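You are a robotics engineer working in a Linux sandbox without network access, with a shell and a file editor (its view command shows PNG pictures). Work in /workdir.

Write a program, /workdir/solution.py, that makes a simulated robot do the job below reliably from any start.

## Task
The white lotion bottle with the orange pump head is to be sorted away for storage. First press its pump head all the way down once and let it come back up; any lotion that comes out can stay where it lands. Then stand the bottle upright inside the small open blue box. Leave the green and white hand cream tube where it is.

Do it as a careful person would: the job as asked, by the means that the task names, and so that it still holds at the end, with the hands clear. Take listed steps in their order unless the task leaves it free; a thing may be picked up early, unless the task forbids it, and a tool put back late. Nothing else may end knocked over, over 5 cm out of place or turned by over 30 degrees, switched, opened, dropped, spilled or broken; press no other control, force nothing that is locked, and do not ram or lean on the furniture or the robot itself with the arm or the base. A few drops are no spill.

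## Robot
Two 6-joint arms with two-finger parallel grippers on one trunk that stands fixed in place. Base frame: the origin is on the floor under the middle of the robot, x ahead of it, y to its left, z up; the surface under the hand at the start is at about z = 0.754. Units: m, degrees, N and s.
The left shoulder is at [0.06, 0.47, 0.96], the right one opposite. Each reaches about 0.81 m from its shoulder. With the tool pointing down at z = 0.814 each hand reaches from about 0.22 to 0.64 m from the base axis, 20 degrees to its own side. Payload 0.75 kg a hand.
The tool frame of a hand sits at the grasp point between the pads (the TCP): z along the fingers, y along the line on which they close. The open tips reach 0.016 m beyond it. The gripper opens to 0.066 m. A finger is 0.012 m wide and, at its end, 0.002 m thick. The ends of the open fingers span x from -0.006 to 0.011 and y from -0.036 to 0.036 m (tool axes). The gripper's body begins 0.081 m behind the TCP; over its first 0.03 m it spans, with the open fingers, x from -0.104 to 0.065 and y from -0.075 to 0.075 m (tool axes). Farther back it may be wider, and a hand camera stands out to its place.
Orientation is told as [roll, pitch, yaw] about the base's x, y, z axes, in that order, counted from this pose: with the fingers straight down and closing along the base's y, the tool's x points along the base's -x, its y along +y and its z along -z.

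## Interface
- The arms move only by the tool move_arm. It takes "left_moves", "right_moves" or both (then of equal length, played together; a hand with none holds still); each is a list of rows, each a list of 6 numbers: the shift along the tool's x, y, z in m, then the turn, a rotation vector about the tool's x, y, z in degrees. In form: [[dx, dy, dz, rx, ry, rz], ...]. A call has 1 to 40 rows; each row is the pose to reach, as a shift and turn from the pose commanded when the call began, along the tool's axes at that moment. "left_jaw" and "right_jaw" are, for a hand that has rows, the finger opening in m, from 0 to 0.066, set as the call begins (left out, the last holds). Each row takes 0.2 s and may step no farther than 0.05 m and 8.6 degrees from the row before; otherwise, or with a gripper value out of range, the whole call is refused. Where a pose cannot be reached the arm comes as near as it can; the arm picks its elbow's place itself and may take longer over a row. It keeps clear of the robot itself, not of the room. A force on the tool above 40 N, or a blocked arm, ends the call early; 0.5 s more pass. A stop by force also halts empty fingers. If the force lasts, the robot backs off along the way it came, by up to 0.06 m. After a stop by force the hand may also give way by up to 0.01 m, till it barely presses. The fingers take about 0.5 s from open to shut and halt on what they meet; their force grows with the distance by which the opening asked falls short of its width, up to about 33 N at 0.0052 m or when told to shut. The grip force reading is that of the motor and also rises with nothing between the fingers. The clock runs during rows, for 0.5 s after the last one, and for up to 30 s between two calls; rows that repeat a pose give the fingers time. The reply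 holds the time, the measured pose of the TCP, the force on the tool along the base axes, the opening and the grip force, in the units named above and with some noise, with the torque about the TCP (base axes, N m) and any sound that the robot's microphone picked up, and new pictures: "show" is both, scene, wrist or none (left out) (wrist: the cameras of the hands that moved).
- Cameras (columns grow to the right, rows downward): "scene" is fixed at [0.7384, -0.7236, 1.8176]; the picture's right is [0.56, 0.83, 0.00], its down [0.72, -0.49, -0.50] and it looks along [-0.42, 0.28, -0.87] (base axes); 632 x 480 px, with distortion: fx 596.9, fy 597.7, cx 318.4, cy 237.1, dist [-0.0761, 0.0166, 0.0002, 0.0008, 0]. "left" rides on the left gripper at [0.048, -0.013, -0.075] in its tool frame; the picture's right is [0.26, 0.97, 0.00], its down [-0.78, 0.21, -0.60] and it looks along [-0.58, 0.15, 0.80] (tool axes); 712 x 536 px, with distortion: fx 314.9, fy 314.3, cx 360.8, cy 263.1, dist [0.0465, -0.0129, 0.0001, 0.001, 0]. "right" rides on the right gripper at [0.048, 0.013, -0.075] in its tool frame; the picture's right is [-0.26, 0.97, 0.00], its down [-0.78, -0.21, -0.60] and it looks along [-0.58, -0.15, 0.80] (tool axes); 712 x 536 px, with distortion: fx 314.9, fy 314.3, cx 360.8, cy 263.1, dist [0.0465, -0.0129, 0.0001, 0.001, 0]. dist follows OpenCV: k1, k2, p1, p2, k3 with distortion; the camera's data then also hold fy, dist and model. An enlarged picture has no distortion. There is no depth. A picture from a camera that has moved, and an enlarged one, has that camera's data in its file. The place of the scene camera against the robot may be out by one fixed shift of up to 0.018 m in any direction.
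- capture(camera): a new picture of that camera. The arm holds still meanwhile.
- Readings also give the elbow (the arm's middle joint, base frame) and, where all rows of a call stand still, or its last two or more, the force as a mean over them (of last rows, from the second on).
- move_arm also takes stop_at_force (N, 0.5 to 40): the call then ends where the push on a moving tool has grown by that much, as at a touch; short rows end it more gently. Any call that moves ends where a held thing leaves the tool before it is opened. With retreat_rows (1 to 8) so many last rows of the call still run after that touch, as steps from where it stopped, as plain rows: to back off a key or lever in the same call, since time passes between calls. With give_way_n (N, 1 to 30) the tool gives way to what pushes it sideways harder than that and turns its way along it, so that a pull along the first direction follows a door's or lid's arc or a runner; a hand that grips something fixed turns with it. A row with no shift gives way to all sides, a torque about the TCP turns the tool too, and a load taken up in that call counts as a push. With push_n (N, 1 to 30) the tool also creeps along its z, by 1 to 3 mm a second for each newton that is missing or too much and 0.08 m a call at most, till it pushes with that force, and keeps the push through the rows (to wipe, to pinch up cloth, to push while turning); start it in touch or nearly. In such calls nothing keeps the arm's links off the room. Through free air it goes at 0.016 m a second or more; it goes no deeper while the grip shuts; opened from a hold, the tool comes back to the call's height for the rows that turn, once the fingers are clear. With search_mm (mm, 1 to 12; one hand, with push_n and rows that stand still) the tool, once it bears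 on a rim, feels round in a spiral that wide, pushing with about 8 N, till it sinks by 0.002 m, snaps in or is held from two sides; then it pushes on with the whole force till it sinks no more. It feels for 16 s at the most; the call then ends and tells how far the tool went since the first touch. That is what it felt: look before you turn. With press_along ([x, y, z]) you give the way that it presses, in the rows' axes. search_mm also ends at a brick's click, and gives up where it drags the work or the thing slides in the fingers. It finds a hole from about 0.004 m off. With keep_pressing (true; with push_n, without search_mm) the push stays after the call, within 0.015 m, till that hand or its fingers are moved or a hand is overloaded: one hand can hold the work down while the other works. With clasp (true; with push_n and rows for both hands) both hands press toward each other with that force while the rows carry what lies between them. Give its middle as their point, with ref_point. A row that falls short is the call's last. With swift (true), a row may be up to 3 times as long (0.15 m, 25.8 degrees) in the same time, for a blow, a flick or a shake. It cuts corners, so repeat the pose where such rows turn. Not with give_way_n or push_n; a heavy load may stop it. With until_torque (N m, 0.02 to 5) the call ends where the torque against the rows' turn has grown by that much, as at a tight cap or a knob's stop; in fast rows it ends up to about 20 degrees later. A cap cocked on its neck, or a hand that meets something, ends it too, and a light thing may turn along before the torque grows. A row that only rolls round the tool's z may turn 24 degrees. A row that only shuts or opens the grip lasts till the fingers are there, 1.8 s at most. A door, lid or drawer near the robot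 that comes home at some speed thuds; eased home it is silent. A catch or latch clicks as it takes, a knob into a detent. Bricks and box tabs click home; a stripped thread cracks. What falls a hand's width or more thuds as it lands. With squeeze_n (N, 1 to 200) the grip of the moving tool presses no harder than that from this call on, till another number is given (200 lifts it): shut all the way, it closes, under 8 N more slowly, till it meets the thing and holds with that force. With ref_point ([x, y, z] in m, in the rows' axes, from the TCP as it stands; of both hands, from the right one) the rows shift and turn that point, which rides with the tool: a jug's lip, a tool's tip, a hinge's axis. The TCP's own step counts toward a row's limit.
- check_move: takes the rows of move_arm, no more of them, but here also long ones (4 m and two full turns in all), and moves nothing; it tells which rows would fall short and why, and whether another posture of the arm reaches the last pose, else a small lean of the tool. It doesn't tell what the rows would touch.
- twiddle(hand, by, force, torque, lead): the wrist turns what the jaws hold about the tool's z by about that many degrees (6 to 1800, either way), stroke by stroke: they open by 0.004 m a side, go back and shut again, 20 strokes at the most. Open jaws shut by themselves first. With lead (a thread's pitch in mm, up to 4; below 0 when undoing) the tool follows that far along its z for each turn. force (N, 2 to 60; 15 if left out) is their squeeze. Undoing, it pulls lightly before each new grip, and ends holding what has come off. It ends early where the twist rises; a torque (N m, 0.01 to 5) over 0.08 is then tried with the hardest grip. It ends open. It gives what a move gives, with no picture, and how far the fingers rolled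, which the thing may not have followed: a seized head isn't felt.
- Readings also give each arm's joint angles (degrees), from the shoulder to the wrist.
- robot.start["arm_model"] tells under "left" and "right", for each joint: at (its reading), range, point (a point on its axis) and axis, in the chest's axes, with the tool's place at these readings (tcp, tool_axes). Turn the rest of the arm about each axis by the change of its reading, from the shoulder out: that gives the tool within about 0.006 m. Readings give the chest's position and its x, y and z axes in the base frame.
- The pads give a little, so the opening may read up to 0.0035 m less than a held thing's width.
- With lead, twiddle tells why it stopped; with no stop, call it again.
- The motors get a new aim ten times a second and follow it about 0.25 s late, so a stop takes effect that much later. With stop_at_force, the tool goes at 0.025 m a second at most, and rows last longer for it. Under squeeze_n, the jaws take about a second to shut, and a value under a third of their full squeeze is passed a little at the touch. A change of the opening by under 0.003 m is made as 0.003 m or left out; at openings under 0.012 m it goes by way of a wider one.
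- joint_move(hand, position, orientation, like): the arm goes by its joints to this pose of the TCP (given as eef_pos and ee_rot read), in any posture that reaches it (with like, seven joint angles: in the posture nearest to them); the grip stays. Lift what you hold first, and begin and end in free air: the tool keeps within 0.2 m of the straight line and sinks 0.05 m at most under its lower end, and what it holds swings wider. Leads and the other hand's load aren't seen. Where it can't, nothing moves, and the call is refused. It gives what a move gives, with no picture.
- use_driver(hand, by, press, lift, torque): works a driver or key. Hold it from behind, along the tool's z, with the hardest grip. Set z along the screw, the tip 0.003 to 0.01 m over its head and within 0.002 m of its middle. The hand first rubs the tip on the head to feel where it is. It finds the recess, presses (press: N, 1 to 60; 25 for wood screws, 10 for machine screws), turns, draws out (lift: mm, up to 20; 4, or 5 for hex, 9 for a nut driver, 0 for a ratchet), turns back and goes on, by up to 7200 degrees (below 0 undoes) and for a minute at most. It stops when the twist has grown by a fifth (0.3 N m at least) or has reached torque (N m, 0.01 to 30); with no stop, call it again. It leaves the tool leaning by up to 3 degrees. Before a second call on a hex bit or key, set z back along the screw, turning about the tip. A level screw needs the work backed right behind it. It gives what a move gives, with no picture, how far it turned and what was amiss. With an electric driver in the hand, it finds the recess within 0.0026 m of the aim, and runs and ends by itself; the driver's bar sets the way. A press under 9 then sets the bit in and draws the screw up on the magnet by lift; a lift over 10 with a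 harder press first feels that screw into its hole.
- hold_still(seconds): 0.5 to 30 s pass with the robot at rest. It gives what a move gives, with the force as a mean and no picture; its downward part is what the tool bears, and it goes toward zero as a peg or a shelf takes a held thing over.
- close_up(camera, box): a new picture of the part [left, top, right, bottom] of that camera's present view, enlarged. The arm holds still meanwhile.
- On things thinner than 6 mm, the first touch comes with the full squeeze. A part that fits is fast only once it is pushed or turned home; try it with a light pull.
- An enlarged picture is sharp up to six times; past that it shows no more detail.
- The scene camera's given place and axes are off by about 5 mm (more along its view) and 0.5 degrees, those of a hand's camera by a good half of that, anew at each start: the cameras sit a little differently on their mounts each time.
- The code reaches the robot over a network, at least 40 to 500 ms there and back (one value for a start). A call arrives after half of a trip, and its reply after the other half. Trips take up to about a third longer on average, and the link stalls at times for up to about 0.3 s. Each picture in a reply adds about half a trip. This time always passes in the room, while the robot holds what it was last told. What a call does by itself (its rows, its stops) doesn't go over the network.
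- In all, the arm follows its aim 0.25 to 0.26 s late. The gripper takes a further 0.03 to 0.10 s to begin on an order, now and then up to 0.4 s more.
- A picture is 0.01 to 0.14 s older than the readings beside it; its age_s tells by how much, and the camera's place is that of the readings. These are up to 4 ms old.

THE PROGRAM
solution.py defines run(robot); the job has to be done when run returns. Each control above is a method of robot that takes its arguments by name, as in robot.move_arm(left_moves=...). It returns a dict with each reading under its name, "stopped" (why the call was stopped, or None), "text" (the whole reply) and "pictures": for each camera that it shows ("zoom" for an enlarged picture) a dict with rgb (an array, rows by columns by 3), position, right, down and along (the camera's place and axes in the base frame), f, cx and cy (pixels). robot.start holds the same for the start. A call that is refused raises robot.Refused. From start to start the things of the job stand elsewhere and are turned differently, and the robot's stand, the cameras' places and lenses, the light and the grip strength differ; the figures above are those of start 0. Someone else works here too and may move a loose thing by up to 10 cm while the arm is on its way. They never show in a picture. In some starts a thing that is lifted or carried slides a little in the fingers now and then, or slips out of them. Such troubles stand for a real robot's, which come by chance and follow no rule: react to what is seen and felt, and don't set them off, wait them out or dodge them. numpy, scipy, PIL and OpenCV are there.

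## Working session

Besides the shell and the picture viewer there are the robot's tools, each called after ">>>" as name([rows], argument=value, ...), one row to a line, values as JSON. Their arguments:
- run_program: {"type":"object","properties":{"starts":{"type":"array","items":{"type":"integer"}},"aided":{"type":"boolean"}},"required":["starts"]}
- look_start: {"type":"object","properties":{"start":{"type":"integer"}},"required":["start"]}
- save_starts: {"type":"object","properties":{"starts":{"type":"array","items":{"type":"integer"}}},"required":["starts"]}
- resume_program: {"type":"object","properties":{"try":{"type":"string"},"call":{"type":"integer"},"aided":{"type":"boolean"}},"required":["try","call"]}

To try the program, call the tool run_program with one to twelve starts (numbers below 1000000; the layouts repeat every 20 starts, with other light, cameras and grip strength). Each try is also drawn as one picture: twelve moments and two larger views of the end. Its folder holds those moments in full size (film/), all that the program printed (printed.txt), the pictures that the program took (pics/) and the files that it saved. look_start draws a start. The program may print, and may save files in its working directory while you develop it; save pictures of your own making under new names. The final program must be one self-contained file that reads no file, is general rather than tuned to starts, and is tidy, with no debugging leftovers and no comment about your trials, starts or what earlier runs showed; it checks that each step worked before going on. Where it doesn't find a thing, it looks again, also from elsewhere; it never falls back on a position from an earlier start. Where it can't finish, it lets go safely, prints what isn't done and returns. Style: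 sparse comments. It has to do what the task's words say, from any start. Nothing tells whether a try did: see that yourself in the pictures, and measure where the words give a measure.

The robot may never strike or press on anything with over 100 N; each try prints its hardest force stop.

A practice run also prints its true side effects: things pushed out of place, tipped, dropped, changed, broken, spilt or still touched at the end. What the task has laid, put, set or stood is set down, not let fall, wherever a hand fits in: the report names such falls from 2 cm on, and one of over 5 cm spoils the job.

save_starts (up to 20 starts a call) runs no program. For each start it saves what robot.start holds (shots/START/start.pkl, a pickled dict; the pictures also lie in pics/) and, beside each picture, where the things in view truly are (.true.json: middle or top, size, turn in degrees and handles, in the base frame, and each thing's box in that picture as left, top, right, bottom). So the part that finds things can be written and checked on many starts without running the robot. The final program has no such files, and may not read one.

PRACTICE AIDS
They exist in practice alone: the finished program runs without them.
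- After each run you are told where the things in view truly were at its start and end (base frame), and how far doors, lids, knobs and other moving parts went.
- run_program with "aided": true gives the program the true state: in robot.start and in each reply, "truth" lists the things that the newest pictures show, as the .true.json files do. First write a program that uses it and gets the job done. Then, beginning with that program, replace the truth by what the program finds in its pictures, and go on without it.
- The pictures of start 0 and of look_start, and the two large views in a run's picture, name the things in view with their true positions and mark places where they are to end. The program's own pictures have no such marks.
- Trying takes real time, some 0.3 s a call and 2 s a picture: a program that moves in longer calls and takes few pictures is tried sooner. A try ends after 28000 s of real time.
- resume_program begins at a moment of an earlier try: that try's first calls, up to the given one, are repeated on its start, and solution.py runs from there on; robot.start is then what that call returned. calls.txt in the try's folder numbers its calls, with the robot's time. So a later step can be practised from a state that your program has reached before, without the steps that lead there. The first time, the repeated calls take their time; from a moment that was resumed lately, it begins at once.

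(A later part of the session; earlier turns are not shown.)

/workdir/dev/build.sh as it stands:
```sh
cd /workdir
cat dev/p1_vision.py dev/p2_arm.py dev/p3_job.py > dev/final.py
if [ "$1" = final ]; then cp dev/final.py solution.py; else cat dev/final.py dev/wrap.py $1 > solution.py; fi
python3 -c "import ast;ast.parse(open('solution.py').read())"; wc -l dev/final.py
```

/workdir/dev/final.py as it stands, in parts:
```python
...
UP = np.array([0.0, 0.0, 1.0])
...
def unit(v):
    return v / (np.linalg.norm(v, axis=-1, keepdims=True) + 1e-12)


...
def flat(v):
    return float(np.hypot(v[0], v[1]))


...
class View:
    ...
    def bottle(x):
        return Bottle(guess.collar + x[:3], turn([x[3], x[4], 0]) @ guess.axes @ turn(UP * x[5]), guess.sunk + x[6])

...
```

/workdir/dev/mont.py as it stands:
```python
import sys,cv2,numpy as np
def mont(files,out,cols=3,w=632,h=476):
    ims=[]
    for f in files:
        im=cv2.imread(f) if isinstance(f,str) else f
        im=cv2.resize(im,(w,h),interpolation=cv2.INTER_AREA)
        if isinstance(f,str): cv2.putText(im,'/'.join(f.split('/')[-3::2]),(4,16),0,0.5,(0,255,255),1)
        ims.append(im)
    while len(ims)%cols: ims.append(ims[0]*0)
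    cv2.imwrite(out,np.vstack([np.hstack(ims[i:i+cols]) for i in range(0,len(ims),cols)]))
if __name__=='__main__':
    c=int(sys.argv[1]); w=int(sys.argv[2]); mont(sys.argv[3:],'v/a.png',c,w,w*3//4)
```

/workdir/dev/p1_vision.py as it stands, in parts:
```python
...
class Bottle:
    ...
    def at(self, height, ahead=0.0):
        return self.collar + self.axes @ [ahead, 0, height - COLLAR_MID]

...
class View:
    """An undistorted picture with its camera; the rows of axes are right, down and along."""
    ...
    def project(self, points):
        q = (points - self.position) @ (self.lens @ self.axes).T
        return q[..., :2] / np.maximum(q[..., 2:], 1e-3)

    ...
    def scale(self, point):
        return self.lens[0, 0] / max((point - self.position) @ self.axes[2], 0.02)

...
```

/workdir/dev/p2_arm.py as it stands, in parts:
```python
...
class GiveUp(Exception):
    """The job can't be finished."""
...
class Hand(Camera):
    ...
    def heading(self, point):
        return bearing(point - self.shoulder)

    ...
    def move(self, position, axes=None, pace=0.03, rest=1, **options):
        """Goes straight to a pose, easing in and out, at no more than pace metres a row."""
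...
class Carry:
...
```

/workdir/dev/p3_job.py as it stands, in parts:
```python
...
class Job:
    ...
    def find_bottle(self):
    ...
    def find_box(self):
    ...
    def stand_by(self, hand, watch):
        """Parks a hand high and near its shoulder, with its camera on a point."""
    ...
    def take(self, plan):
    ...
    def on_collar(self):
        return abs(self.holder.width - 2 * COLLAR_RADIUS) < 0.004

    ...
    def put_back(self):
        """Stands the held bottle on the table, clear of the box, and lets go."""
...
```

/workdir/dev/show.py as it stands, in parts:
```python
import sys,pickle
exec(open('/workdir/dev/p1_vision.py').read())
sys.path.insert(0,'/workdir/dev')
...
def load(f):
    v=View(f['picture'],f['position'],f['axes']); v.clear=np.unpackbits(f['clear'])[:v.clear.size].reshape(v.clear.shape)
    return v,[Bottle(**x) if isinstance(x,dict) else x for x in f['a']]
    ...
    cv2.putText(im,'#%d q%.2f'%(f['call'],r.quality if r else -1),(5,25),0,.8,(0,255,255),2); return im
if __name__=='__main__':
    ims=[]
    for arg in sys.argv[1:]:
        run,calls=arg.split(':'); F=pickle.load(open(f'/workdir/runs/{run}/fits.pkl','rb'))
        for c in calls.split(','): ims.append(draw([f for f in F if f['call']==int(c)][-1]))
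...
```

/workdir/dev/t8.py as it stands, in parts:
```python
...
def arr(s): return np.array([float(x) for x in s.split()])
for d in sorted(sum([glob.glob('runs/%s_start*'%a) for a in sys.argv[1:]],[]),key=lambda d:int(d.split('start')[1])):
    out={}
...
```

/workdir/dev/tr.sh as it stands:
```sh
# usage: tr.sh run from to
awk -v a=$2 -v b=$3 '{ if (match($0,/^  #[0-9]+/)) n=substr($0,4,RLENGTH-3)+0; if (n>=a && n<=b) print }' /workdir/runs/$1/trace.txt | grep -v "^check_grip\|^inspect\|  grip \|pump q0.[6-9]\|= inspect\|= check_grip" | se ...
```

```bash
cd /workdir && sh dev/tr.sh 015_start11 76 100; sh dev/tr.sh 015_start14 120 150; python3 dev/show.py 015_start11:64,73,256,82
```

```text
 #76 73.0 r 2 [546.9 41.8 917.8] [ 52.1 -82.6 17.2] F [-16.4 -13.7 6.3] w 0.066 0.2 j-54,-40 | [535. 79. 911.7] lean 0.0
 #78 74.6 r 3 [549.6 59.9 916.2] [ 58.9 -82.8 11. ] F [-18.4 -16.7 5.8] w 0.066 0.1 j-55,-39 | [535. 79. 911.7] lean 0.0
 #79 pump q0.53 [551. 65.3 916.3] lean 0.2 sunk -0.0 err [ 16. -13.7 4.6]
 #79 pump q0.53 [551. 65.3 916.3] lean 0.2 sunk -0.0 err [ 16. -13.7 4.6]
 #80 77.0 r 4 [549.7 60.2 915.8] [ 58.6 -82.5 11.3] F [-16. -14.6 8.2] w 0.0321 32.4 j-55,-39 fb [-52. 222. -4.3] | [535. 79. 911.7] lean 0.0
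 #81 pump q0.51 [551.8 65.5 916.6] lean 0.1 sunk 0.0 err [ 16.8 -13.5 4.8]
carry right tilt 85 heads [69.2 32.1] cost 5.4 
 #82 79.0 r 6 [549.5 59.9 916.2] [ 50.5 -81.3 19.3] F [ 19.4 16.2 -12.6] w 0.0324 33.6 j-58,-38 fb [-52. 222.1 -3.7] | [535. 78.4 912.2] lean 0.2
 #83 pump q0.51 [551.8 65. 916.8] lean 0.1 sunk -0.0 err [ 16.8 -13.4 4.6]
bring 
 #84 80.7 r 3 [548.3 59.8 917.2] [ 46.6 -79.5 23.1] F [-3.3 -2.9 -0.4] w 0.0324 32.8 j-60,-36 STOP3 force fb [-56.8 219.1 -3.2] | [533.9 77.7 912.7] lean 1.4
!! bring Setback('the right hand was stopped: STOP3 force at 40 N (the readings are from after the stop); the commanded pose is now the measured one')
!! carry Setback('the right hand was stopped: STOP3 force at 40 N (the readings are from after the stop); the commanded pose is now the measured one')
!! store_bottle Setback('the right hand was stopped: STOP3 force at 40 N (the readings are from after the stop); the commanded pose is now the measured one')
put_back
 #85 pump q0.54 [550.2 64.9 917.6] lean 1.2 sunk 0.0 err [ 16.3 -12.8 4.8]
lower 
 #86 82.1 r 3 [547.4 58.9 916.4] [ 48.7 -80.5 20.8] F [11.1 10.4 0.7] w 0.0324 33.7 j-58,-37 fb [-55.9 219.3 -3.7] | [532.7 77.1 912.2] lean 0.6
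 #87 83.2 r 3 [546.4 58.7 916.2] [ 49.6 -81.2 19.9] F [13.7 10. 1.3] w 0.0324 32.5 j-56,-37 fb [-56.9 219.3 -3.7] | [531.7 77.1 912.2] lean 0.6
 #88 84.4 r 3 [545.5 58.2 915.9] [ 50. -81.5 19.6] F [14.5 12.8 2.3] w 0.0324 32.8 j-56,-38 fb [-56. 218.9 -4.2] | [531. 76.6 911.7] lean 0.2
 #89 85.6 r 3 [545.4 58.2 915.9] [ 49.1 -81.4 20.4] F [9.5 7.1 3.3] w 0.0324 32.9 j-56,-38 fb [-56. 218.9 -4.2] | [531. 76.6 911.7] lean 0.2
 #90 86.8 r 3 [545.3 58.4 916. ] [ 48.8 -81.5 20.6] F [ 2.7 -1.1 7.3] w 0.0324 32.4 j-56,-38 fb [-56. 218.9 -4.2] | [531. 76.6 911.7] lean 0.2
 #91 pump q0.53 [547.6 63.6 916.5] lean 0.1 sunk 0.0 err [ 16.6 -13. 4.3]
release
 #92 88.4 r 4 [543.6 58. 906.1] [ 41.3 -80.1 28.1] F [6. 3. 0.4] w 0.066 0.1 j-57,-37 fb [-56. 219. -4.3] | [531. 76. 911.7] lean 0.0
 #93 90.0 r 5 [535.8 40.4 892. ] [ 44. -79.5 25.4] F [17.6 15.3 -9.9] w 0.066 0.1 j-54,-40 | [530. 74. 911.7] lean 0.0
 #94 91.3 r 4 [537.3 39. 911.5] [ 46.9 -80.7 22.6] F [17.6 16.2 -9.6] w 0.066 0.0 j-54,-40 | [530. 74. 911.7] lean 0.0
 #95 92.3 r 2 [537.4 38.6 913. ] [ 48.5 -80.8 21.1] F [-1.2 0.4 -6.2] w 0.066 0.1 j-54,-40 | [530. 74. 911.7] lean 0.0
 #96 95.1 r 11 [507.3 -44.8 930.1] [ 53.3 -81.5 16.3] F [14.5 11. -9. ] w 0.066 0.1 j-51,-51 | [530. 74. 911.7] lean 0.0
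 #97 97.3 r 8 [504.5 -46.3 995.8] [ 53.2 -81.3 16.6] F [-0.2 -0.1 -9.8] w 0.066 0.0 j-58,-46 | [530. 74. 911.7] lean 0.0
find_bottle
store_bottle
locate_box 
 #120 140.5 r 2 [528.3 -12.1 903.1] [-89.9 -83.3 133.2] F [-10.1 -12. 5.7] w 0.066 0.0 j2,-48 | [577.1 32.2 921.2] lean 3.9
 #122 142.5 r 3 [526.7 -10.6 890.5] [-55.1 -82.5 99.2] F [ 3.8 3.5 -10.3] w 0.066 0.0 j1,-44 | [577.1 32.2 921.2] lean 3.9
 #123 144.1 r 4 [530. -11. 914.1] [-68.1 -83.4 112. ] F [10.1 11.3 -9.9] w 0.066 0.0 j1,-43 | [577.1 32.2 921.2] lean 3.9
 #125 146.5 r 5 [556.1 15.3 937.6] [-84.7 -84. 128.6] F [-14.1 -13.2 4.9] w 0.066 0.0 j1,-37 | [577.1 32.2 921.2] lean 3.9
 #126 147.8 r 3 [558. 14.5 918.3] [-71.8 -83.8 115.3] F [-14.1 -13.9 5.7] w 0.066 0.0 j2,-37 | [577.1 32.2 921.2] lean 3.9
 #127 149.0 r 2 [557.7 14.3 913.9] [-69.3 -83.7 112.7] F [-10. -12.7 7.3] w 0.066 0.1 j2,-38 | [577.1 32.2 921.2] lean 3.9
 #129 151.0 r 3 [570.5 29.1 915. ] [-69.4 -83.5 113.2] F [-14.9 -15.5 5.4] w 0.066 0.0 j2,-34 | [577.1 32.2 921.2] lean 3.9
 #131 153.4 r 4 [570.6 29.1 914.8] [-69.1 -83.4 112.9] F [-13.5 -14.2 6.7] w 0.0321 22.0 j2,-34 fb [ -5.8 151.5 -2.4] | [576. 33.3 921.2] lean 3.8
 #132 pump q0.56 [574.9 33.3 916.3] lean 0.4 sunk 0.0 err [-1.1 -0. -4.9]
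carry right tilt 85 heads [45. 35.5] cost 5.3 
 #133 155.8 r 6 [570.8 29.4 915. ] [-54.3 -82.5 98.1] F [ 14.3 14.2 -12.8] w 0.0321 22.2 j2,-31 fb [ -6.6 151.5 -2.5] | [576.1 33.3 921.2] lean 3.6
 #134 pump q0.58 [574.9 33.3 916. ] lean 0.4 sunk -0.0 err [-1.2 -0. -5.2]
bring 
 #135 157.6 r 3 [570.1 29.2 915.3] [-44.6 -81.5 88.5] F [ 21.5 21.7 -19.4] w 0.0321 21.9 j2,-28 fb [-10.3 148.9 -2.6] | [575.4 33.1 921.2] lean 2.3
 #137 159.3 r 3 [570.3 28.3 915.2] [-43.4 -81.4 87.4] F [ 1.5 -0.3 1.2] w 0.0321 21.4 j2,-28 STOP3 force fb [-10.3 148.9 -2.6] | [575.4 33.1 921.2] lean 2.3
!! bring Setback('the right hand was stopped: STOP3 force at 40 N (the readings are from after the stop); the commanded pose is now the measured one')
!! carry Setback('the right hand was stopped: STOP3 force at 40 N (the readings are from after the stop); the commanded pose is now the measured one')
!! store_bottle Setback('the right hand was stopped: STOP3 force at 40 N (the readings are from after the stop); the commanded pose is now the measured one')
put_back
 #138 pump q0.59 [574. 32.2 916.5] lean 1.4 sunk 0.0 err [-1.4 -0.4 -4.7]
lower 
 #139 161.1 r 3 [568.4 26.5 915. ] [-48.3 -82.2 92.2] F [5.6 4.4 2.7] w 0.0321 21.9 j2,-30 fb [-10.4 148.5 -2.5] | [573.7 30.3 921.2] lean 3.2
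 #140 162.5 r 3 [568.4 26.3 914.9] [-52.4 -82.7 96.1] F [3.9 2.7 4. ] w 0.0321 22.1 j2,-31 fb [-10.4 148.5 -2.5] | [573.7 30.3 921.2] lean 3.2
 #141 163.9 r 3 [568.1 26.1 914.8] [-56.3 -83.1 100. ] F [3.2 3.4 7.4] w 0.0321 22.1 j2,-32 fb [-10.4 148.5 -2.5] | [573.7 30.3 921.2] lean 3.2
 #142 pump q0.57 [572.1 30. 916.3] lean 0.2 sunk 0.0 err [-1.6 -0.3 -4.9]
release
 #143 165.9 r 4 [568.2 25.3 913.1] [-56.4 -82.7 100. ] F [1.7 0.5 2. ] w 0.066 0.0 j2,-32 fb [-10.4 148.5 -2.5] | [573.7 30.3 921.2] lean 3.2
 #144 167.5 r 4 [551.8 12. 890.4] [-42.3 -81.3 86.6] F [14.9 15.3 -9. ] w 0.066 0.0 j1,-35 | [573.7 30.3 921.2] lean 3.2
 #145 169.0 r 4 [553.9 11.3 911.6] [-51.4 -83.2 95. ] F [14.7 14.2 -9. ] w 0.066 0.0 j2,-36 | [573.7 30.3 921.2] lean 3.2
 #146 171.8 r 10 [490.5 -51.5 925.6] [-54.8 -83.4 98.4] F [12. 11.5 -8.6] w 0.066 0.1 j2,-48 | [573.7 30.3 921.2] lean 3.2
 #147 174.4 r 9 [487.1 -53.1 995.4] [-52. -83.5 95.8] F [ -0.6 0.8 -10.3] w 0.066 0.0 j2,-38 | [573.7 30.3 921.2] lean 3.2
find_bottle
store_bottle
locate_box Traceback (most recent call last):
  File "/workdir/dev/show.py", line 25, in <module>
    for c in calls.split(','): ims.append(draw([f for f in F if f['call']==int(c)][-1]))
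                                               ~~~~~~~~~~~~~~~~~~~~~~~~~~~~~~~~~~~^^^^
IndexError: list index out of range
```

View /workdir/v/a.png

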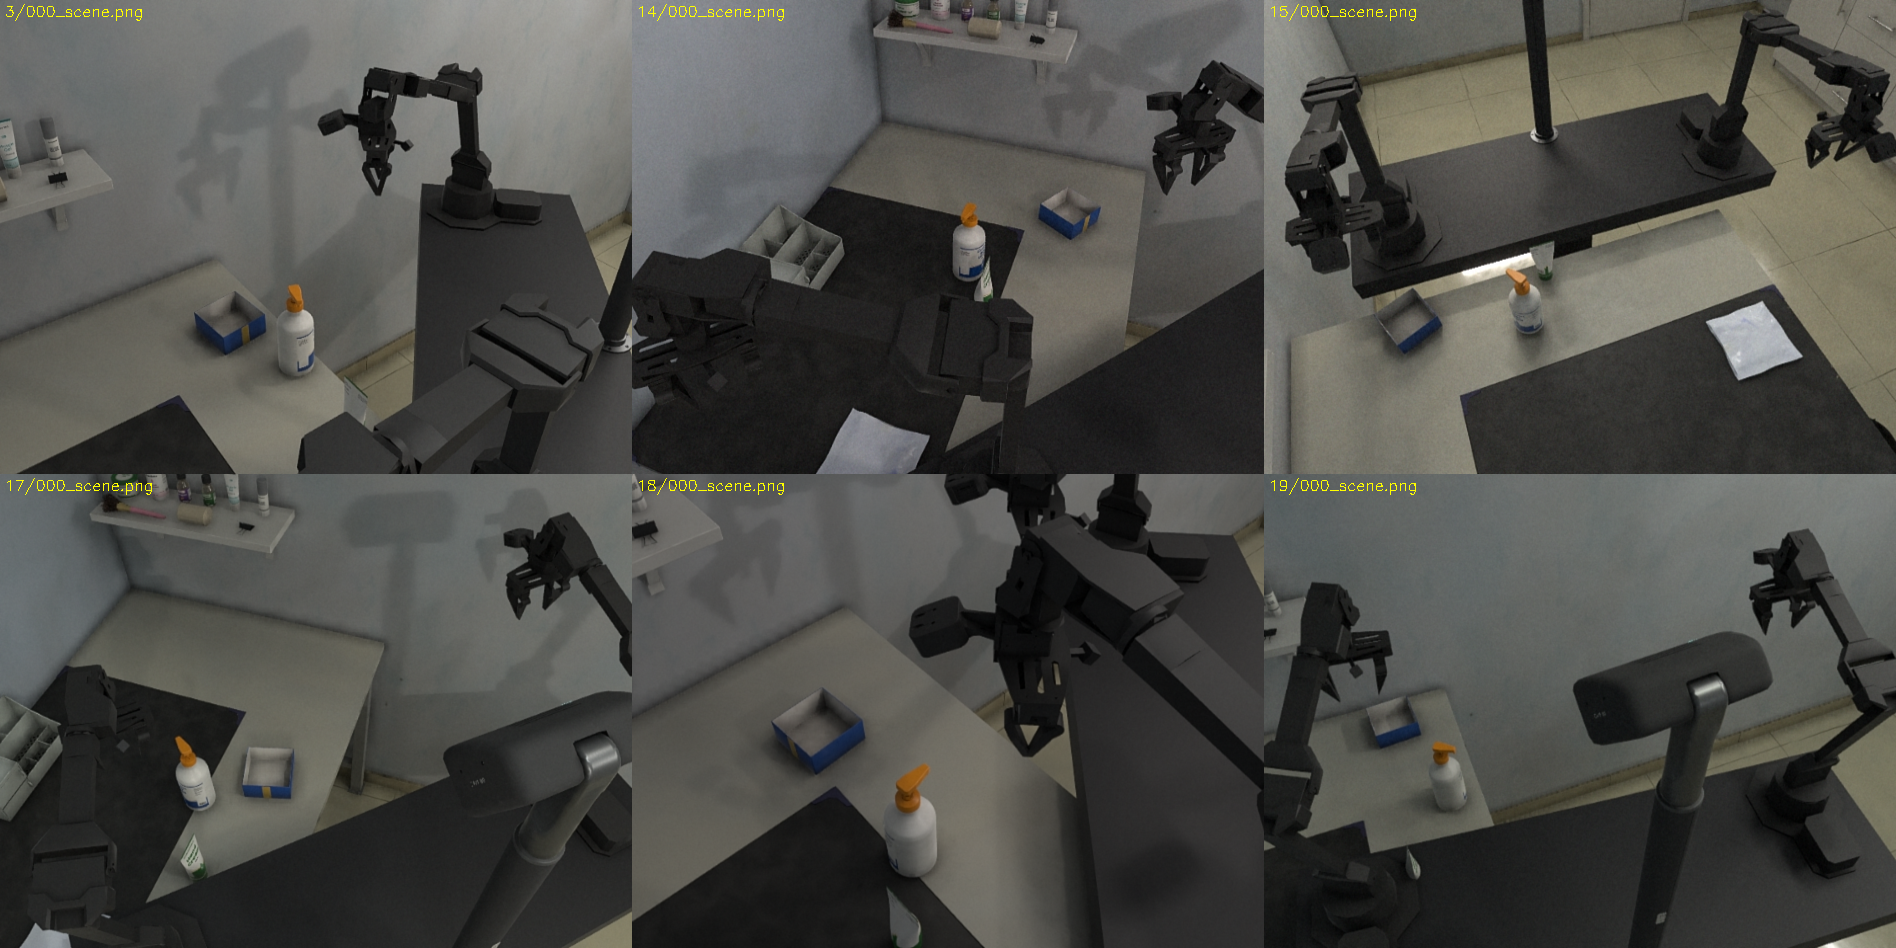

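```bash
cd /workdir && cat > dev/x1.py <<'E'

def _run(robot):
    job = Job(robot); job.find_bottle(); job.find_box()
    h = job.hands[1]
    plan = Carry(h, 57, np.array([h.heading(job.bottle.collar)] * 2), None, 0)
    job.stand_by(job.hands[0], job.box.centre)
    job.take(plan)
    def span(): return np.linalg.norm(h.position - 0.2 * h.read_axes[:, 2] - h.shoulder) * 1000
    def go(tag, d, pace, axes=None):
        st = ''; s0 = span()
        try: h.move(h.position + d, axes, pace=pace, rest=0)
        except Setback as s: st = 'STOP'
        print(tag, 'span %.0f>%.0f r %.0f z %.0f' % (s0, span(), flat(h.position - h.shoulder) * 1000, h.position[2] * 1000), 'Fr %.0f Fz %.0f' % (h.force @ u, h.force[2]), st)
        if not job.on_collar(): raise GiveUp('slip')
        return st
    u = unit((h.position - h.shoulder) * [1, 1, 0])
    try:
        go('lift', 0.055 * UP, 0.004)
        for k in range(3):
            if go('in', -0.02 * u, 0.001): go('lift', 0.03 * UP, 0.004)
            for pace in (0.002, 0.005, 0.016):
                if go('in %.3f' % pace, -0.02 * u, pace): go('lift', 0.03 * UP, 0.004)
                elif go('  out', 0.02 * u, 0.003): go('lift', 0.03 * UP, 0.004)
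    except GiveUp as e: print(e)
    job.put_back()
E
sh dev/build.sh dev/x1.py
```

```text
1110 dev/final.py
```

>>> run_program(starts=[11], aided=true)

```text
start 11: the program ran to its end; ended at 113 s after 64 calls; force stops 2, the hardest at 40 N; side effects: none; picture: runs/016_start11/film.png
truly, at the start (base frame, m): body lotion pump bottle pump middle [0.535, 0.089, 0.945], slid to -0.0 (shut 0.0, open 0.013); body lotion pump bottle middle [0.534, 0.079, 0.835], turned -93.0 degrees; card box top [0.587, -0.143, 0.751], turned 22.0 degrees; hand cream tube middle [0.402, 0.128, 0.817], turned -48.0 degrees
truly, at the end (base frame, m): body lotion pump bottle pump middle [0.504, 0.054, 0.945], slid to -0.0 (shut 0.0, open 0.013); body lotion pump bottle middle [0.504, 0.044, 0.835], turned -94.0 degrees; hand cream tube middle [0.402, 0.128, 0.817], turned -48.0 degrees; gift box middle [0.587, -0.143, 0.773], turned 22.0 degrees; binder clip middle [0.83, -0.121, 1.145], turned 32.0 degrees; binder clip jaw middle [0.834, -0.127, 1.153], turned to -0.0 degrees (shut 0.0, open 40.0)
truly, parts that move: body lotion pump bottle pump slides from 0 (shut) to 13 (open) mm: -0 at the start, -0 to -0 on the way, -0 at the end; binder clip jaw turns from 0 (shut) to 40 (open) degrees: -0 at the start, -0 to -0 on the way, -0 at the end
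lift span 558>566 r 716 z 926 Fr -6 Fz -12 
in span 566>565 r 714 z 921 Fr -11 Fz -3 STOP
lift span 565>570 r 712 z 928 Fr -15 Fz -11 
in 0.002 span 570>552 r 693 z 919 Fr 34 Fz -8 
  out span 552>569 r 712 z 951 Fr -33 Fz -7 
in 0.005 span 569>551 r 693 z 919 Fr 35 Fz -8 
  out span 551>569 r 712 z 952 Fr -33 Fz -6 
in 0.016 span 569>553 r 695 z 919 Fr 38 Fz -8 
  out span 553>570 r 713 z 954 Fr -34 Fz -6 
in span 570>559 r 700 z 918 Fr -11 Fz -1 STOP
lift span 559>564 r 698 z 926 Fr -15 Fz -12 
in 0.002 span 564>547 r 680 z 919 Fr 33 Fz -6 
  out span 547>563 r 698 z 947 Fr -32 Fz -8 
in 0.005 span 563>547 r 679 z 919 Fr 33 Fz -6 
  out span 547>564 r 698 z 948 Fr -32 Fz -6 
in 0.016 span 564>547 r 679 z 918 Fr 33 Fz -8 
  out span 547>564 r 698 z 948 Fr -32 Fz -7 
in span 564>547 r 679 z 918 Fr 34 Fz -7 
in 0.002 span 547>526 r 658 z 918 Fr 31 Fz -7 
  out span 526>544 r 677 z 949 Fr -28 Fz -5 
in 0.005 span 544>527 r 659 z 919 Fr 31 Fz -8 
  out span 527>544 r 678 z 950 Fr -29 Fz -5 
in 0.016 span 544>527 r 658 z 921 Fr 30 Fz -7 
  out span 527>544 r 677 z 950 Fr -29 Fz -6 
maxF 39 cpu 3 presses 0 presslean 5.4 lean 5.4 later sunk 0.0 rim None
```

```bash
cd /workdir && for r in 012_start3 013_start12 013_start19; do echo == $r; n=$(grep -n "^enter_box" runs/$r/trace.txt | tail -1 | cut -d: -f1); tail -n +$n runs/$r/trace.txt | awk '/^release/{exit} {print}' | grep -v "^check_grip\|  grip\|^locate\|^bring" | sed "s/\['foot-box/fb/; s/'\]//; s/ sunk -*0.0//; s/  */ /g; s/F \[.*\] w/w/; s/| \[.*\] lean/lean/" | tail -32 | cut -c1-130; done
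```

```text
== 012_start3
 #121 pump q0.71 [478.2 97.6 989.1] lean 0.4 err [5.8 6.3 2.9]
 = check_grip collar err [5.8 6.3 2.9] foot err [4.8 5.9 2.9] 
 #122 139.5 l 7 [ 515.6 65.8 1008.7] [ 5.6 -51.3 -17.1] w 0.0322 32.7 fb [-57.3 45.3 85.4] lean 2.1
 #123 pump q0.52 [ 520.4 64.6 1004.4] lean 0.3 err [ 6. 6.2 -1.8]
 = check_grip collar err [ 6. 6.2 -1.8] foot err [-0.1 8.8 -2. ] 
 #124 142.1 l 7 [ 559.4 33.3 1002.3] [ 5.6 -51.7 -35.8] w 0.0322 32.8 fb [-7.7 9.5 82.6] lean 4.0
 #125 pump q0.51 [563.4 30.3 995.6] lean 0.7 err [ 3.9 4.6 -7.6]
 = check_grip collar err [ 3.9 4.6 -7.6] foot err [-7.8 10.1 -8. ] 
 #126 144.0 l 4 [578.7 19.8 997.4] [ 6.5 -52. -45.2] w 0.0322 33.1 fb [17. -2.6 79.8] lean 5.1
 #127 pump q0.51 [582.2 15.8 990.7] lean 1.0 err [ 1.1 1.6 -9.5]
 = check_grip collar err [ 1.1 1.6 -9.5] foot err [-14.3 6.7 -10.1] 
 #128 pump q0.68 [ 579.9 15.6 1008.9] lean 5.8 err [-1.1 1.3 8.7]
 #129 box q0.40 [551. 8.8 756.9] from [ 21. -31.8 116.3] err [-26. -1.2] relerr [-11.7 -8. ]
 #130 pump q0.01 [ 567.2 49.1 1044.8] lean 3.7 err [-13.9 35.4 44.6]
 #131 box q0.50 [583.6 15.2 756.9] from [ 24.6 94.7 165.3] err [6.6 5.2] relerr [20.9 -1.4]
 = locate_box collar err [ 1.1 2.1 -9.5] foot err [-14.3 6.6 -10.1] FUSED [20.9 -1.4]
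lower 
 #132 148.1 l 3 [583.3 17.5 989.9] [ 7.5 -53.2 -45.9] w 0.0322 33.5 fb [24.9 -5.7 73.2] lean 6.4
 #133 149.5 l 3 [581.4 20. 972.2] [ 8.2 -52.2 -46.5] w 0.0322 33.3 fb [22. -0.6 54.9] lean 5.5
 #134 150.8 l 3 [580.5 19.1 957.9] [ 8.3 -52.4 -46.5] w 0.0322 32.8 fb [21.7 -1.6 41. ] lean 5.8
 #135 152.2 l 3 [580.4 18.9 942.8] [ 8.2 -52.4 -46.5] w 0.0322 33.1 fb [20. -2.7 24.9] lean 5.6
 #136 153.5 l 3 [580.8 18.4 932.3] [ 8.3 -51.8 -46.6] w 0.0322 33.3 fb [18.9 -1.9 14.9] lean 5.2
 #137 154.8 l 3 [580.8 18.1 927.6] [ 8.4 -51.9 -46.8] w 0.0322 33.5 fb [18.9 -1.9 9.9] lean 5.2
 #138 156.2 l 3 [579.6 19.3 921.6] [ 8.2 -52.4 -46.4] w 0.0322 32.9 fb [18. -2.7 3.9] lean 5.6
 #139 157.5 l 3 [579.2 18.6 920.6] [ 8.5 -52.4 -46.9] w 0.0322 33.5 fb [18. -2.6 2.9] lean 5.5
 #140 158.9 l 3 [579.7 17.7 920.4] [ 8.7 -52.7 -47.2] w 0.0322 33.5 fb [17.9 -2.9 2.9] lean 5.2
 #141 160.2 l 3 [580.9 17.9 920.4] [ 8.4 -53. -47. ] w 0.0322 33.1 fb [18.1 -1.9 2.8] lean 4.9
 #142 161.6 l 3 [581.5 17.3 919.9] [ 8.4 -53. -47.2] w 0.0322 33.0 fb [18. -1.7 2.7] lean 4.6
 #143 162.9 l 3 [581.8 17.5 919.9] [ 8.3 -53.1 -47. ] w 0.0322 33.1 fb [18. -1.7 2.7] lean 4.6
 #144 164.2 l 3 [581.7 17.6 919.9] [ 8.3 -53.1 -47. ] w 0.0322 33.3 fb [18. -1.7 2.7] lean 4.6
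 #145 pump q0.52 [585.8 13.2 913.4] lean 1.1 err [ 2.7 2.9 -9.8]
 = check_grip collar err [ 2.7 2.9 -9.8] foot err [-11.9 8.5 -10.3] 
== 013_start12
 = check_grip collar err [-9. -8.9 -5.4] foot err [-4.2 -4.5 -5.5] 
 #97 81.1 l 4 [446.8 44.9 976.6] [ 0.7 -52.7 -67.6] w 0.0321 33.0 fb [-16.6 160.3 72.4] lean 2.4
 #98 pump q0.82 [447.8 41. 975.1] lean 0.2 err [-8.2 -9.6 -6.1]
 = check_grip collar err [-8.2 -9.6 -6.1] foot err [-3.3 -4.6 -6.2] 
 #99 83.2 l 7 [451.8 -6. 997.7] [ 2.2 -54.4 -64.5] w 0.0321 32.6 fb [ -8.1 103.7 94.5] lean 3.5
 #100 pump q0.74 [453.3 -9.6 996.4] lean 2.2 err [-7.2 -8.2 -6.8]
 = check_grip collar err [-7.2 -8.2 -6.8] foot err [-1.8 -2.4 -7. ] 
 #101 85.3 l 7 [458.3 -62.1 975.4] [ 1.7 -53.6 -59.4] w 0.0321 33.2 fb [-6.8 45.8 73. ] lean 3.4
 #102 pump q0.70 [459.6 -65.8 973.9] lean 1.4 err [-5.3 -5.4 -7.3]
 = check_grip collar err [-5.3 -5.4 -7.3] foot err [ 1.9 2.5 -7.6] 
 #103 87.5 l 7 [ 460.2 -118.3 973.4] [ 1.4 -52.2 -54.8] w 0.0321 32.8 fb [-12.4 -10.6 69.6] lean 3.8
 #104 pump q0.68 [ 462.1 -122. 972.1] lean 0.5 err [-1.8 -3.2 -6.1]
 = check_grip collar err [-1.8 -3.2 -6.1] foot err [ 7.9 4.4 -6.5] 
 #105 pump q0.73 [ 462. -119. 973.9] lean 5.4 err [-1.3 -0.2 -4.3]
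 #106 box q0.65 [ 458.7 -123.4 738.9] from [ 18.6 -34.1 114.9] err [-9.3 -8.4] relerr [-17.2 -12.8]
 #107 pump q0.77 [ 454.6 -126.2 975.9] lean 2.5 err [-8.7 -7.4 -2.3]
 #108 box q0.52 [ 467.5 -117.8 738.9] from [ 71.4 36.6 156.9] err [-0.5 -2.8] relerr [-8.4 -7.2]
 = locate_box collar err [-1.2 -3.2 -6.1] foot err [ 7.8 4.4 -6.4] FUSED [-11.7 -9.9]
lower 
 #109 90.0 l 3 [ 460.4 -120.8 966.8] [ 0.8 -52.8 -54.5] w 0.0321 33.0 fb [-11.3 -15.2 63.6] lean 4.2
 #110 91.2 l 3 [ 461.9 -117.5 950.6] [ 0.4 -52.3 -54. ] w 0.0321 33.0 fb [-11.1 -10.4 47.2] lean 4.3
 #111 92.4 l 3 [ 461.8 -117.6 933.8] [ 0.3 -52.4 -54. ] w 0.0321 33.1 fb [-11.3 -10.4 30.7] lean 4.5
 #112 93.5 l 3 [ 461. -117.3 918.1] [ 0. -52. -53.8] w 0.0321 33.1 fb [-12.3 -10.4 14.7] lean 4.5
 #113 94.7 l 3 [ 461.3 -116.7 907.3] [ 0.6 -51.8 -54.4] w 0.0321 32.6 fb [-11.3 -7.6 3.6] lean 4.2
 #114 95.9 l 3 [ 462.1 -116.7 905.5] [ 0.4 -52.5 -53.9] w 0.0321 33.1 fb [-9.4 -9.4 2.1] lean 4.1
 #115 97.0 l 3 [ 462.3 -117. 905.4] [ 0.4 -52.6 -54.1] w 0.0321 33.0 fb [-9.5 -9.4 2.2] lean 4.3
 #116 98.2 l 3 [ 463.1 -118.5 905.4] [ 0.4 -53.2 -54.1] w 0.0321 32.8 fb [-9.3 -9.6 2.1] lean 4.2
 #117 99.4 l 3 [ 462.9 -118.6 905.3] [ 0.6 -53.2 -54.4] w 0.0321 32.3 fb [-9.3 -9.6 2.1] lean 4.2
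 #118 100.6 l 3 [ 463. -118.5 905.3] [ 0.5 -53. -54.5] w 0.0321 32.8 fb [-9.3 -9.6 2.1] lean 4.2
 #119 101.7 l 3 [ 463. -118.1 905.4] [ 0.5 -52.9 -54.2] w 0.0321 33.3 fb [ -9.3 -10.4 2.2] lean 4.5
 #120 pump q0.74 [ 465.2 -121.4 904.2] lean 0.2 err [-3.4 -4.3 -6.5]
 = check_grip collar err [-3.4 -4.3 -6.5] foot err [ 6.1 4.5 -7. ] 
== 013_start19
 #118 box q0.29 [605.8 396. 756.6] from [-54. 20.2 193.6] err [2.8 5. ] relerr [4.8 4.1]
 = locate_box collar err [-1.3 2.7 5.1] foot err [-1.9 0.9 5.1] FUSED [4.6 3.7]
 #119 135.1 l 6 [478. 346.8 979.7] [ 0.2 -34.2 -30. ] w 0.0322 33.0 fb [-123.9 -45.3 51.3] lean 1.7
 #120 pump q0.75 [481.7 344.4 977.4] lean 1.7 err [-1.2 1.7 5.1]
 = check_grip collar err [-1.2 1.7 5.1] foot err [-2.3 -0.5 5.1] 
 #121 137.1 l 3 [476.2 344.8 995.2] [ 0.7 -35.8 -30.3] w 0.0322 33.3 fb [-120.1 -48. 66.8] lean 0.9
 #122 pump q0.75 [479.4 342.3 993.5] lean 0.3 err [-1.9 1.6 5.2]
 = check_grip collar err [-1.9 1.6 5.2] foot err [-3. -0.8 5.2] 
 #123 139.9 l 7 [ 524.1 364.9 1010. ] [ 0.8 -37.7 -21.9] w 0.0322 33.0 fb [-66.4 -28.1 82.4] lean 2.4
 #124 pump q0.73 [ 528. 362.9 1007.6] lean 1.6 err [-1.8 1.6 4.4]
 = check_grip collar err [-1.8 1.6 4.4] foot err [-4.3 -1.9 4.3] 
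 #125 142.6 l 7 [575.6 384.8 994.8] [ 1. -36.7 -12.9] w 0.0322 32.6 fb [-17.1 -5.1 67.3] lean 1.9
 #126 pump q0.76 [580. 383.3 992.7] lean 0.5 err [-2.1 1.3 4.5]
 = check_grip collar err [-2.1 1.3 4.5] foot err [-4.6 -3. 4.4] 
 #127 144.7 l 4 [602.5 397. 992.3] [ 0.9 -36.1 -8.6] w 0.0322 32.9 fb [ 8. 7.8 64.8] lean 1.5
 #128 pump q0.84 [606.8 395.7 990.1] lean 1.0 err [-1.9 0.6 4.4]
 = check_grip collar err [-1.9 0.6 4.4] foot err [-1.7 -1.9 4.3] 
 #129 pump q0.51 [606.5 395.9 992.2] lean 3.4 err [-2.2 0.8 6.4]
 #130 box q0.36 [616.7 386.6 756.6] from [ 16.4 -28.3 113.9] err [13.7 -4.4] relerr [15.3 -2.5]
 #131 pump q0.17 [604.6 397.4 994.5] lean 0.4 err [-4.2 2.3 8.8]
 #132 box q0.69 [605.7 395.6 756.6] from [-54. 20.2 193.6] err [2.7 4.6] relerr [4.3 6.5]
 = locate_box collar err [-1.9 0.6 4.4] foot err [-1.7 -1.9 4.3] FUSED [13.7 3.7]
lower 
 #133 149.5 l 3 [606.6 396.7 978.7] [ 0.6 -35.7 -7.8] w 0.0322 33.1 fb [10. 6.7 51.3] lean 1.1
 #134 150.9 l 3 [611.8 392.9 964.7] [ 0.2 -35.7 -8. ] w 0.0322 33.0 fb [15. 2.7 37.3] lean 1.1
 #135 152.4 l 3 [611.2 392.8 948. ] [ 0.1 -35.5 -7.9] w 0.0322 33.1 fb [14. 0.9 20.8] lean 0.5
 #136 153.8 l 3 [611.2 392.5 932.6] [ 0. -35.4 -8. ] w 0.0322 33.1 fb [14. 1. 5.3] lean 0.8
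 #137 155.2 l 3 [610.6 393.5 927.6] [ 0. -35.4 -7.9] w 0.0322 32.8 fb [14. 2. 0.3] lean 0.8
 #138 156.6 l 3 [611.7 393.9 927.6] [ 0. -35.9 -7.9] w 0.0322 32.8 fb [14.3 1.9 0.3] lean 0.6
 #139 158.1 l 3 [612.7 394.1 927.5] [ 0. -36.2 -7.6] w 0.0322 33.3 fb [14.1 1.9 0.3] lean 0.8
 #140 pump q0.80 [617.4 393.2 925.7] lean 1.0 err [-1.2 1.8 4.4]
 = check_grip collar err [-1.2 1.8 4.4] foot err [3. 0.5 4.4] 
```

```bash
cd /workdir && cat dev/show.py; cat > dev/t9.py <<'E'
import sys,pickle,glob,re
exec(open('dev/p1_vision.py').read())
sys.path.insert(0,'dev'); from mont import mont
def cases(pats):
    for d in sorted(sum([glob.glob('runs/%s_start*'%a) for a in pats],[]),key=lambda d:int(d.split('start')[1])):
        F=[f for f in pickle.load(open(d+'/fits.pkl','rb')) if f['kind']=='box' and f['held']]
        F=[f for f in F if flat(Bottle(**f['a'][2]).at(0)-f['a'][0])<0.03][:2]
        for f in F: yield d,f
if __name__=='__main__':
    ims=[]
    for d,f in cases(sys.argv[1:]):
        v=View(f['picture'],f['position'],f['axes']); b=Bottle(**f['a'][2])
        im=cv2.cvtColor((np.clip(v.rgb/np.percentile(v.val,99),0,1)*255).astype(np.uint8),cv2.COLOR_RGB2BGR)
        c=v.project(b.at(0.04)); r=int(0.12*v.scale(b.at(0.04)))
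        im=cv2.resize(cv2.getRectSubPix(im,(2*r,2*r),tuple(map(float,c))),(240,240),interpolation=cv2.INTER_AREA)
        cv2.putText(im,d.split('start')[1],(4,16),0,0.6,(0,255,255),2); ims.append(im)
    mont(ims,'v/a.png',8,240,240)
E
python3 dev/t9.py 010 012 013
```

```text
import sys,pickle
exec(open('/workdir/dev/p1_vision.py').read())
sys.path.insert(0,'/workdir/dev')
from mont import mont
np.set_printoptions(precision=1,suppress=True,linewidth=200)
def load(f):
    v=View(f['picture'],f['position'],f['axes']); v.clear=np.unpackbits(f['clear'])[:v.clear.size].reshape(v.clear.shape)
    return v,[Bottle(**x) if isinstance(x,dict) else x for x in f['a']]
def draw(f,gain=330):
    v,a=load(f); im=np.ascontiguousarray((v.rgb[...,::-1]*gain).clip(0,255).astype(np.uint8)); im[v.clear==0,0]=90
    def hull(p,c): cv2.polylines(im,[cv2.convexHull(v.project(p).round().astype(np.int32))],True,c,1)
    if f['kind']=='pump':
        r=fit_pump(v,*a,**f['k'])
        for q in pump_outline(v,a[0].at(.185))[1]: cv2.circle(im,tuple(q.round().astype(int).tolist()),2,(0,255,0),-1)
        if r:
            for p in r.pump()+[r.place(BODY)]: hull(p,(255,255,0))
    else:
        r=fit_box(v,*a,**f['k']); c=np.array([[1,1,0],[-1,1,0],[-1,-1,0],[1,-1,0]])*BOX_HALF@turn(UP*r.yaw).T+r.centre
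        hull(c,(0,255,0)); hull(c+BOX_HEIGHT*UP,(0,255,0)); hull(a[2].place(BODY),(255,255,0))
    cv2.putText(im,'#%d q%.2f'%(f['call'],r.quality if r else -1),(5,25),0,.8,(0,255,255),2); return im
if __name__=='__main__':
    ims=[]
    for arg in sys.argv[1:]:
        run,calls=arg.split(':'); F=pickle.load(open(f'/workdir/runs/{run}/fits.pkl','rb'))
        for c in calls.split(','): ims.append(draw([f for f in F if f['call']==int(c)][-1]))
    n=min(3,len(ims)) if len(ims)!=4 else 2; mont(ims,'/workdir/v/a.png',n,712 if n<3 else 560,536 if n<3 else 420)
```

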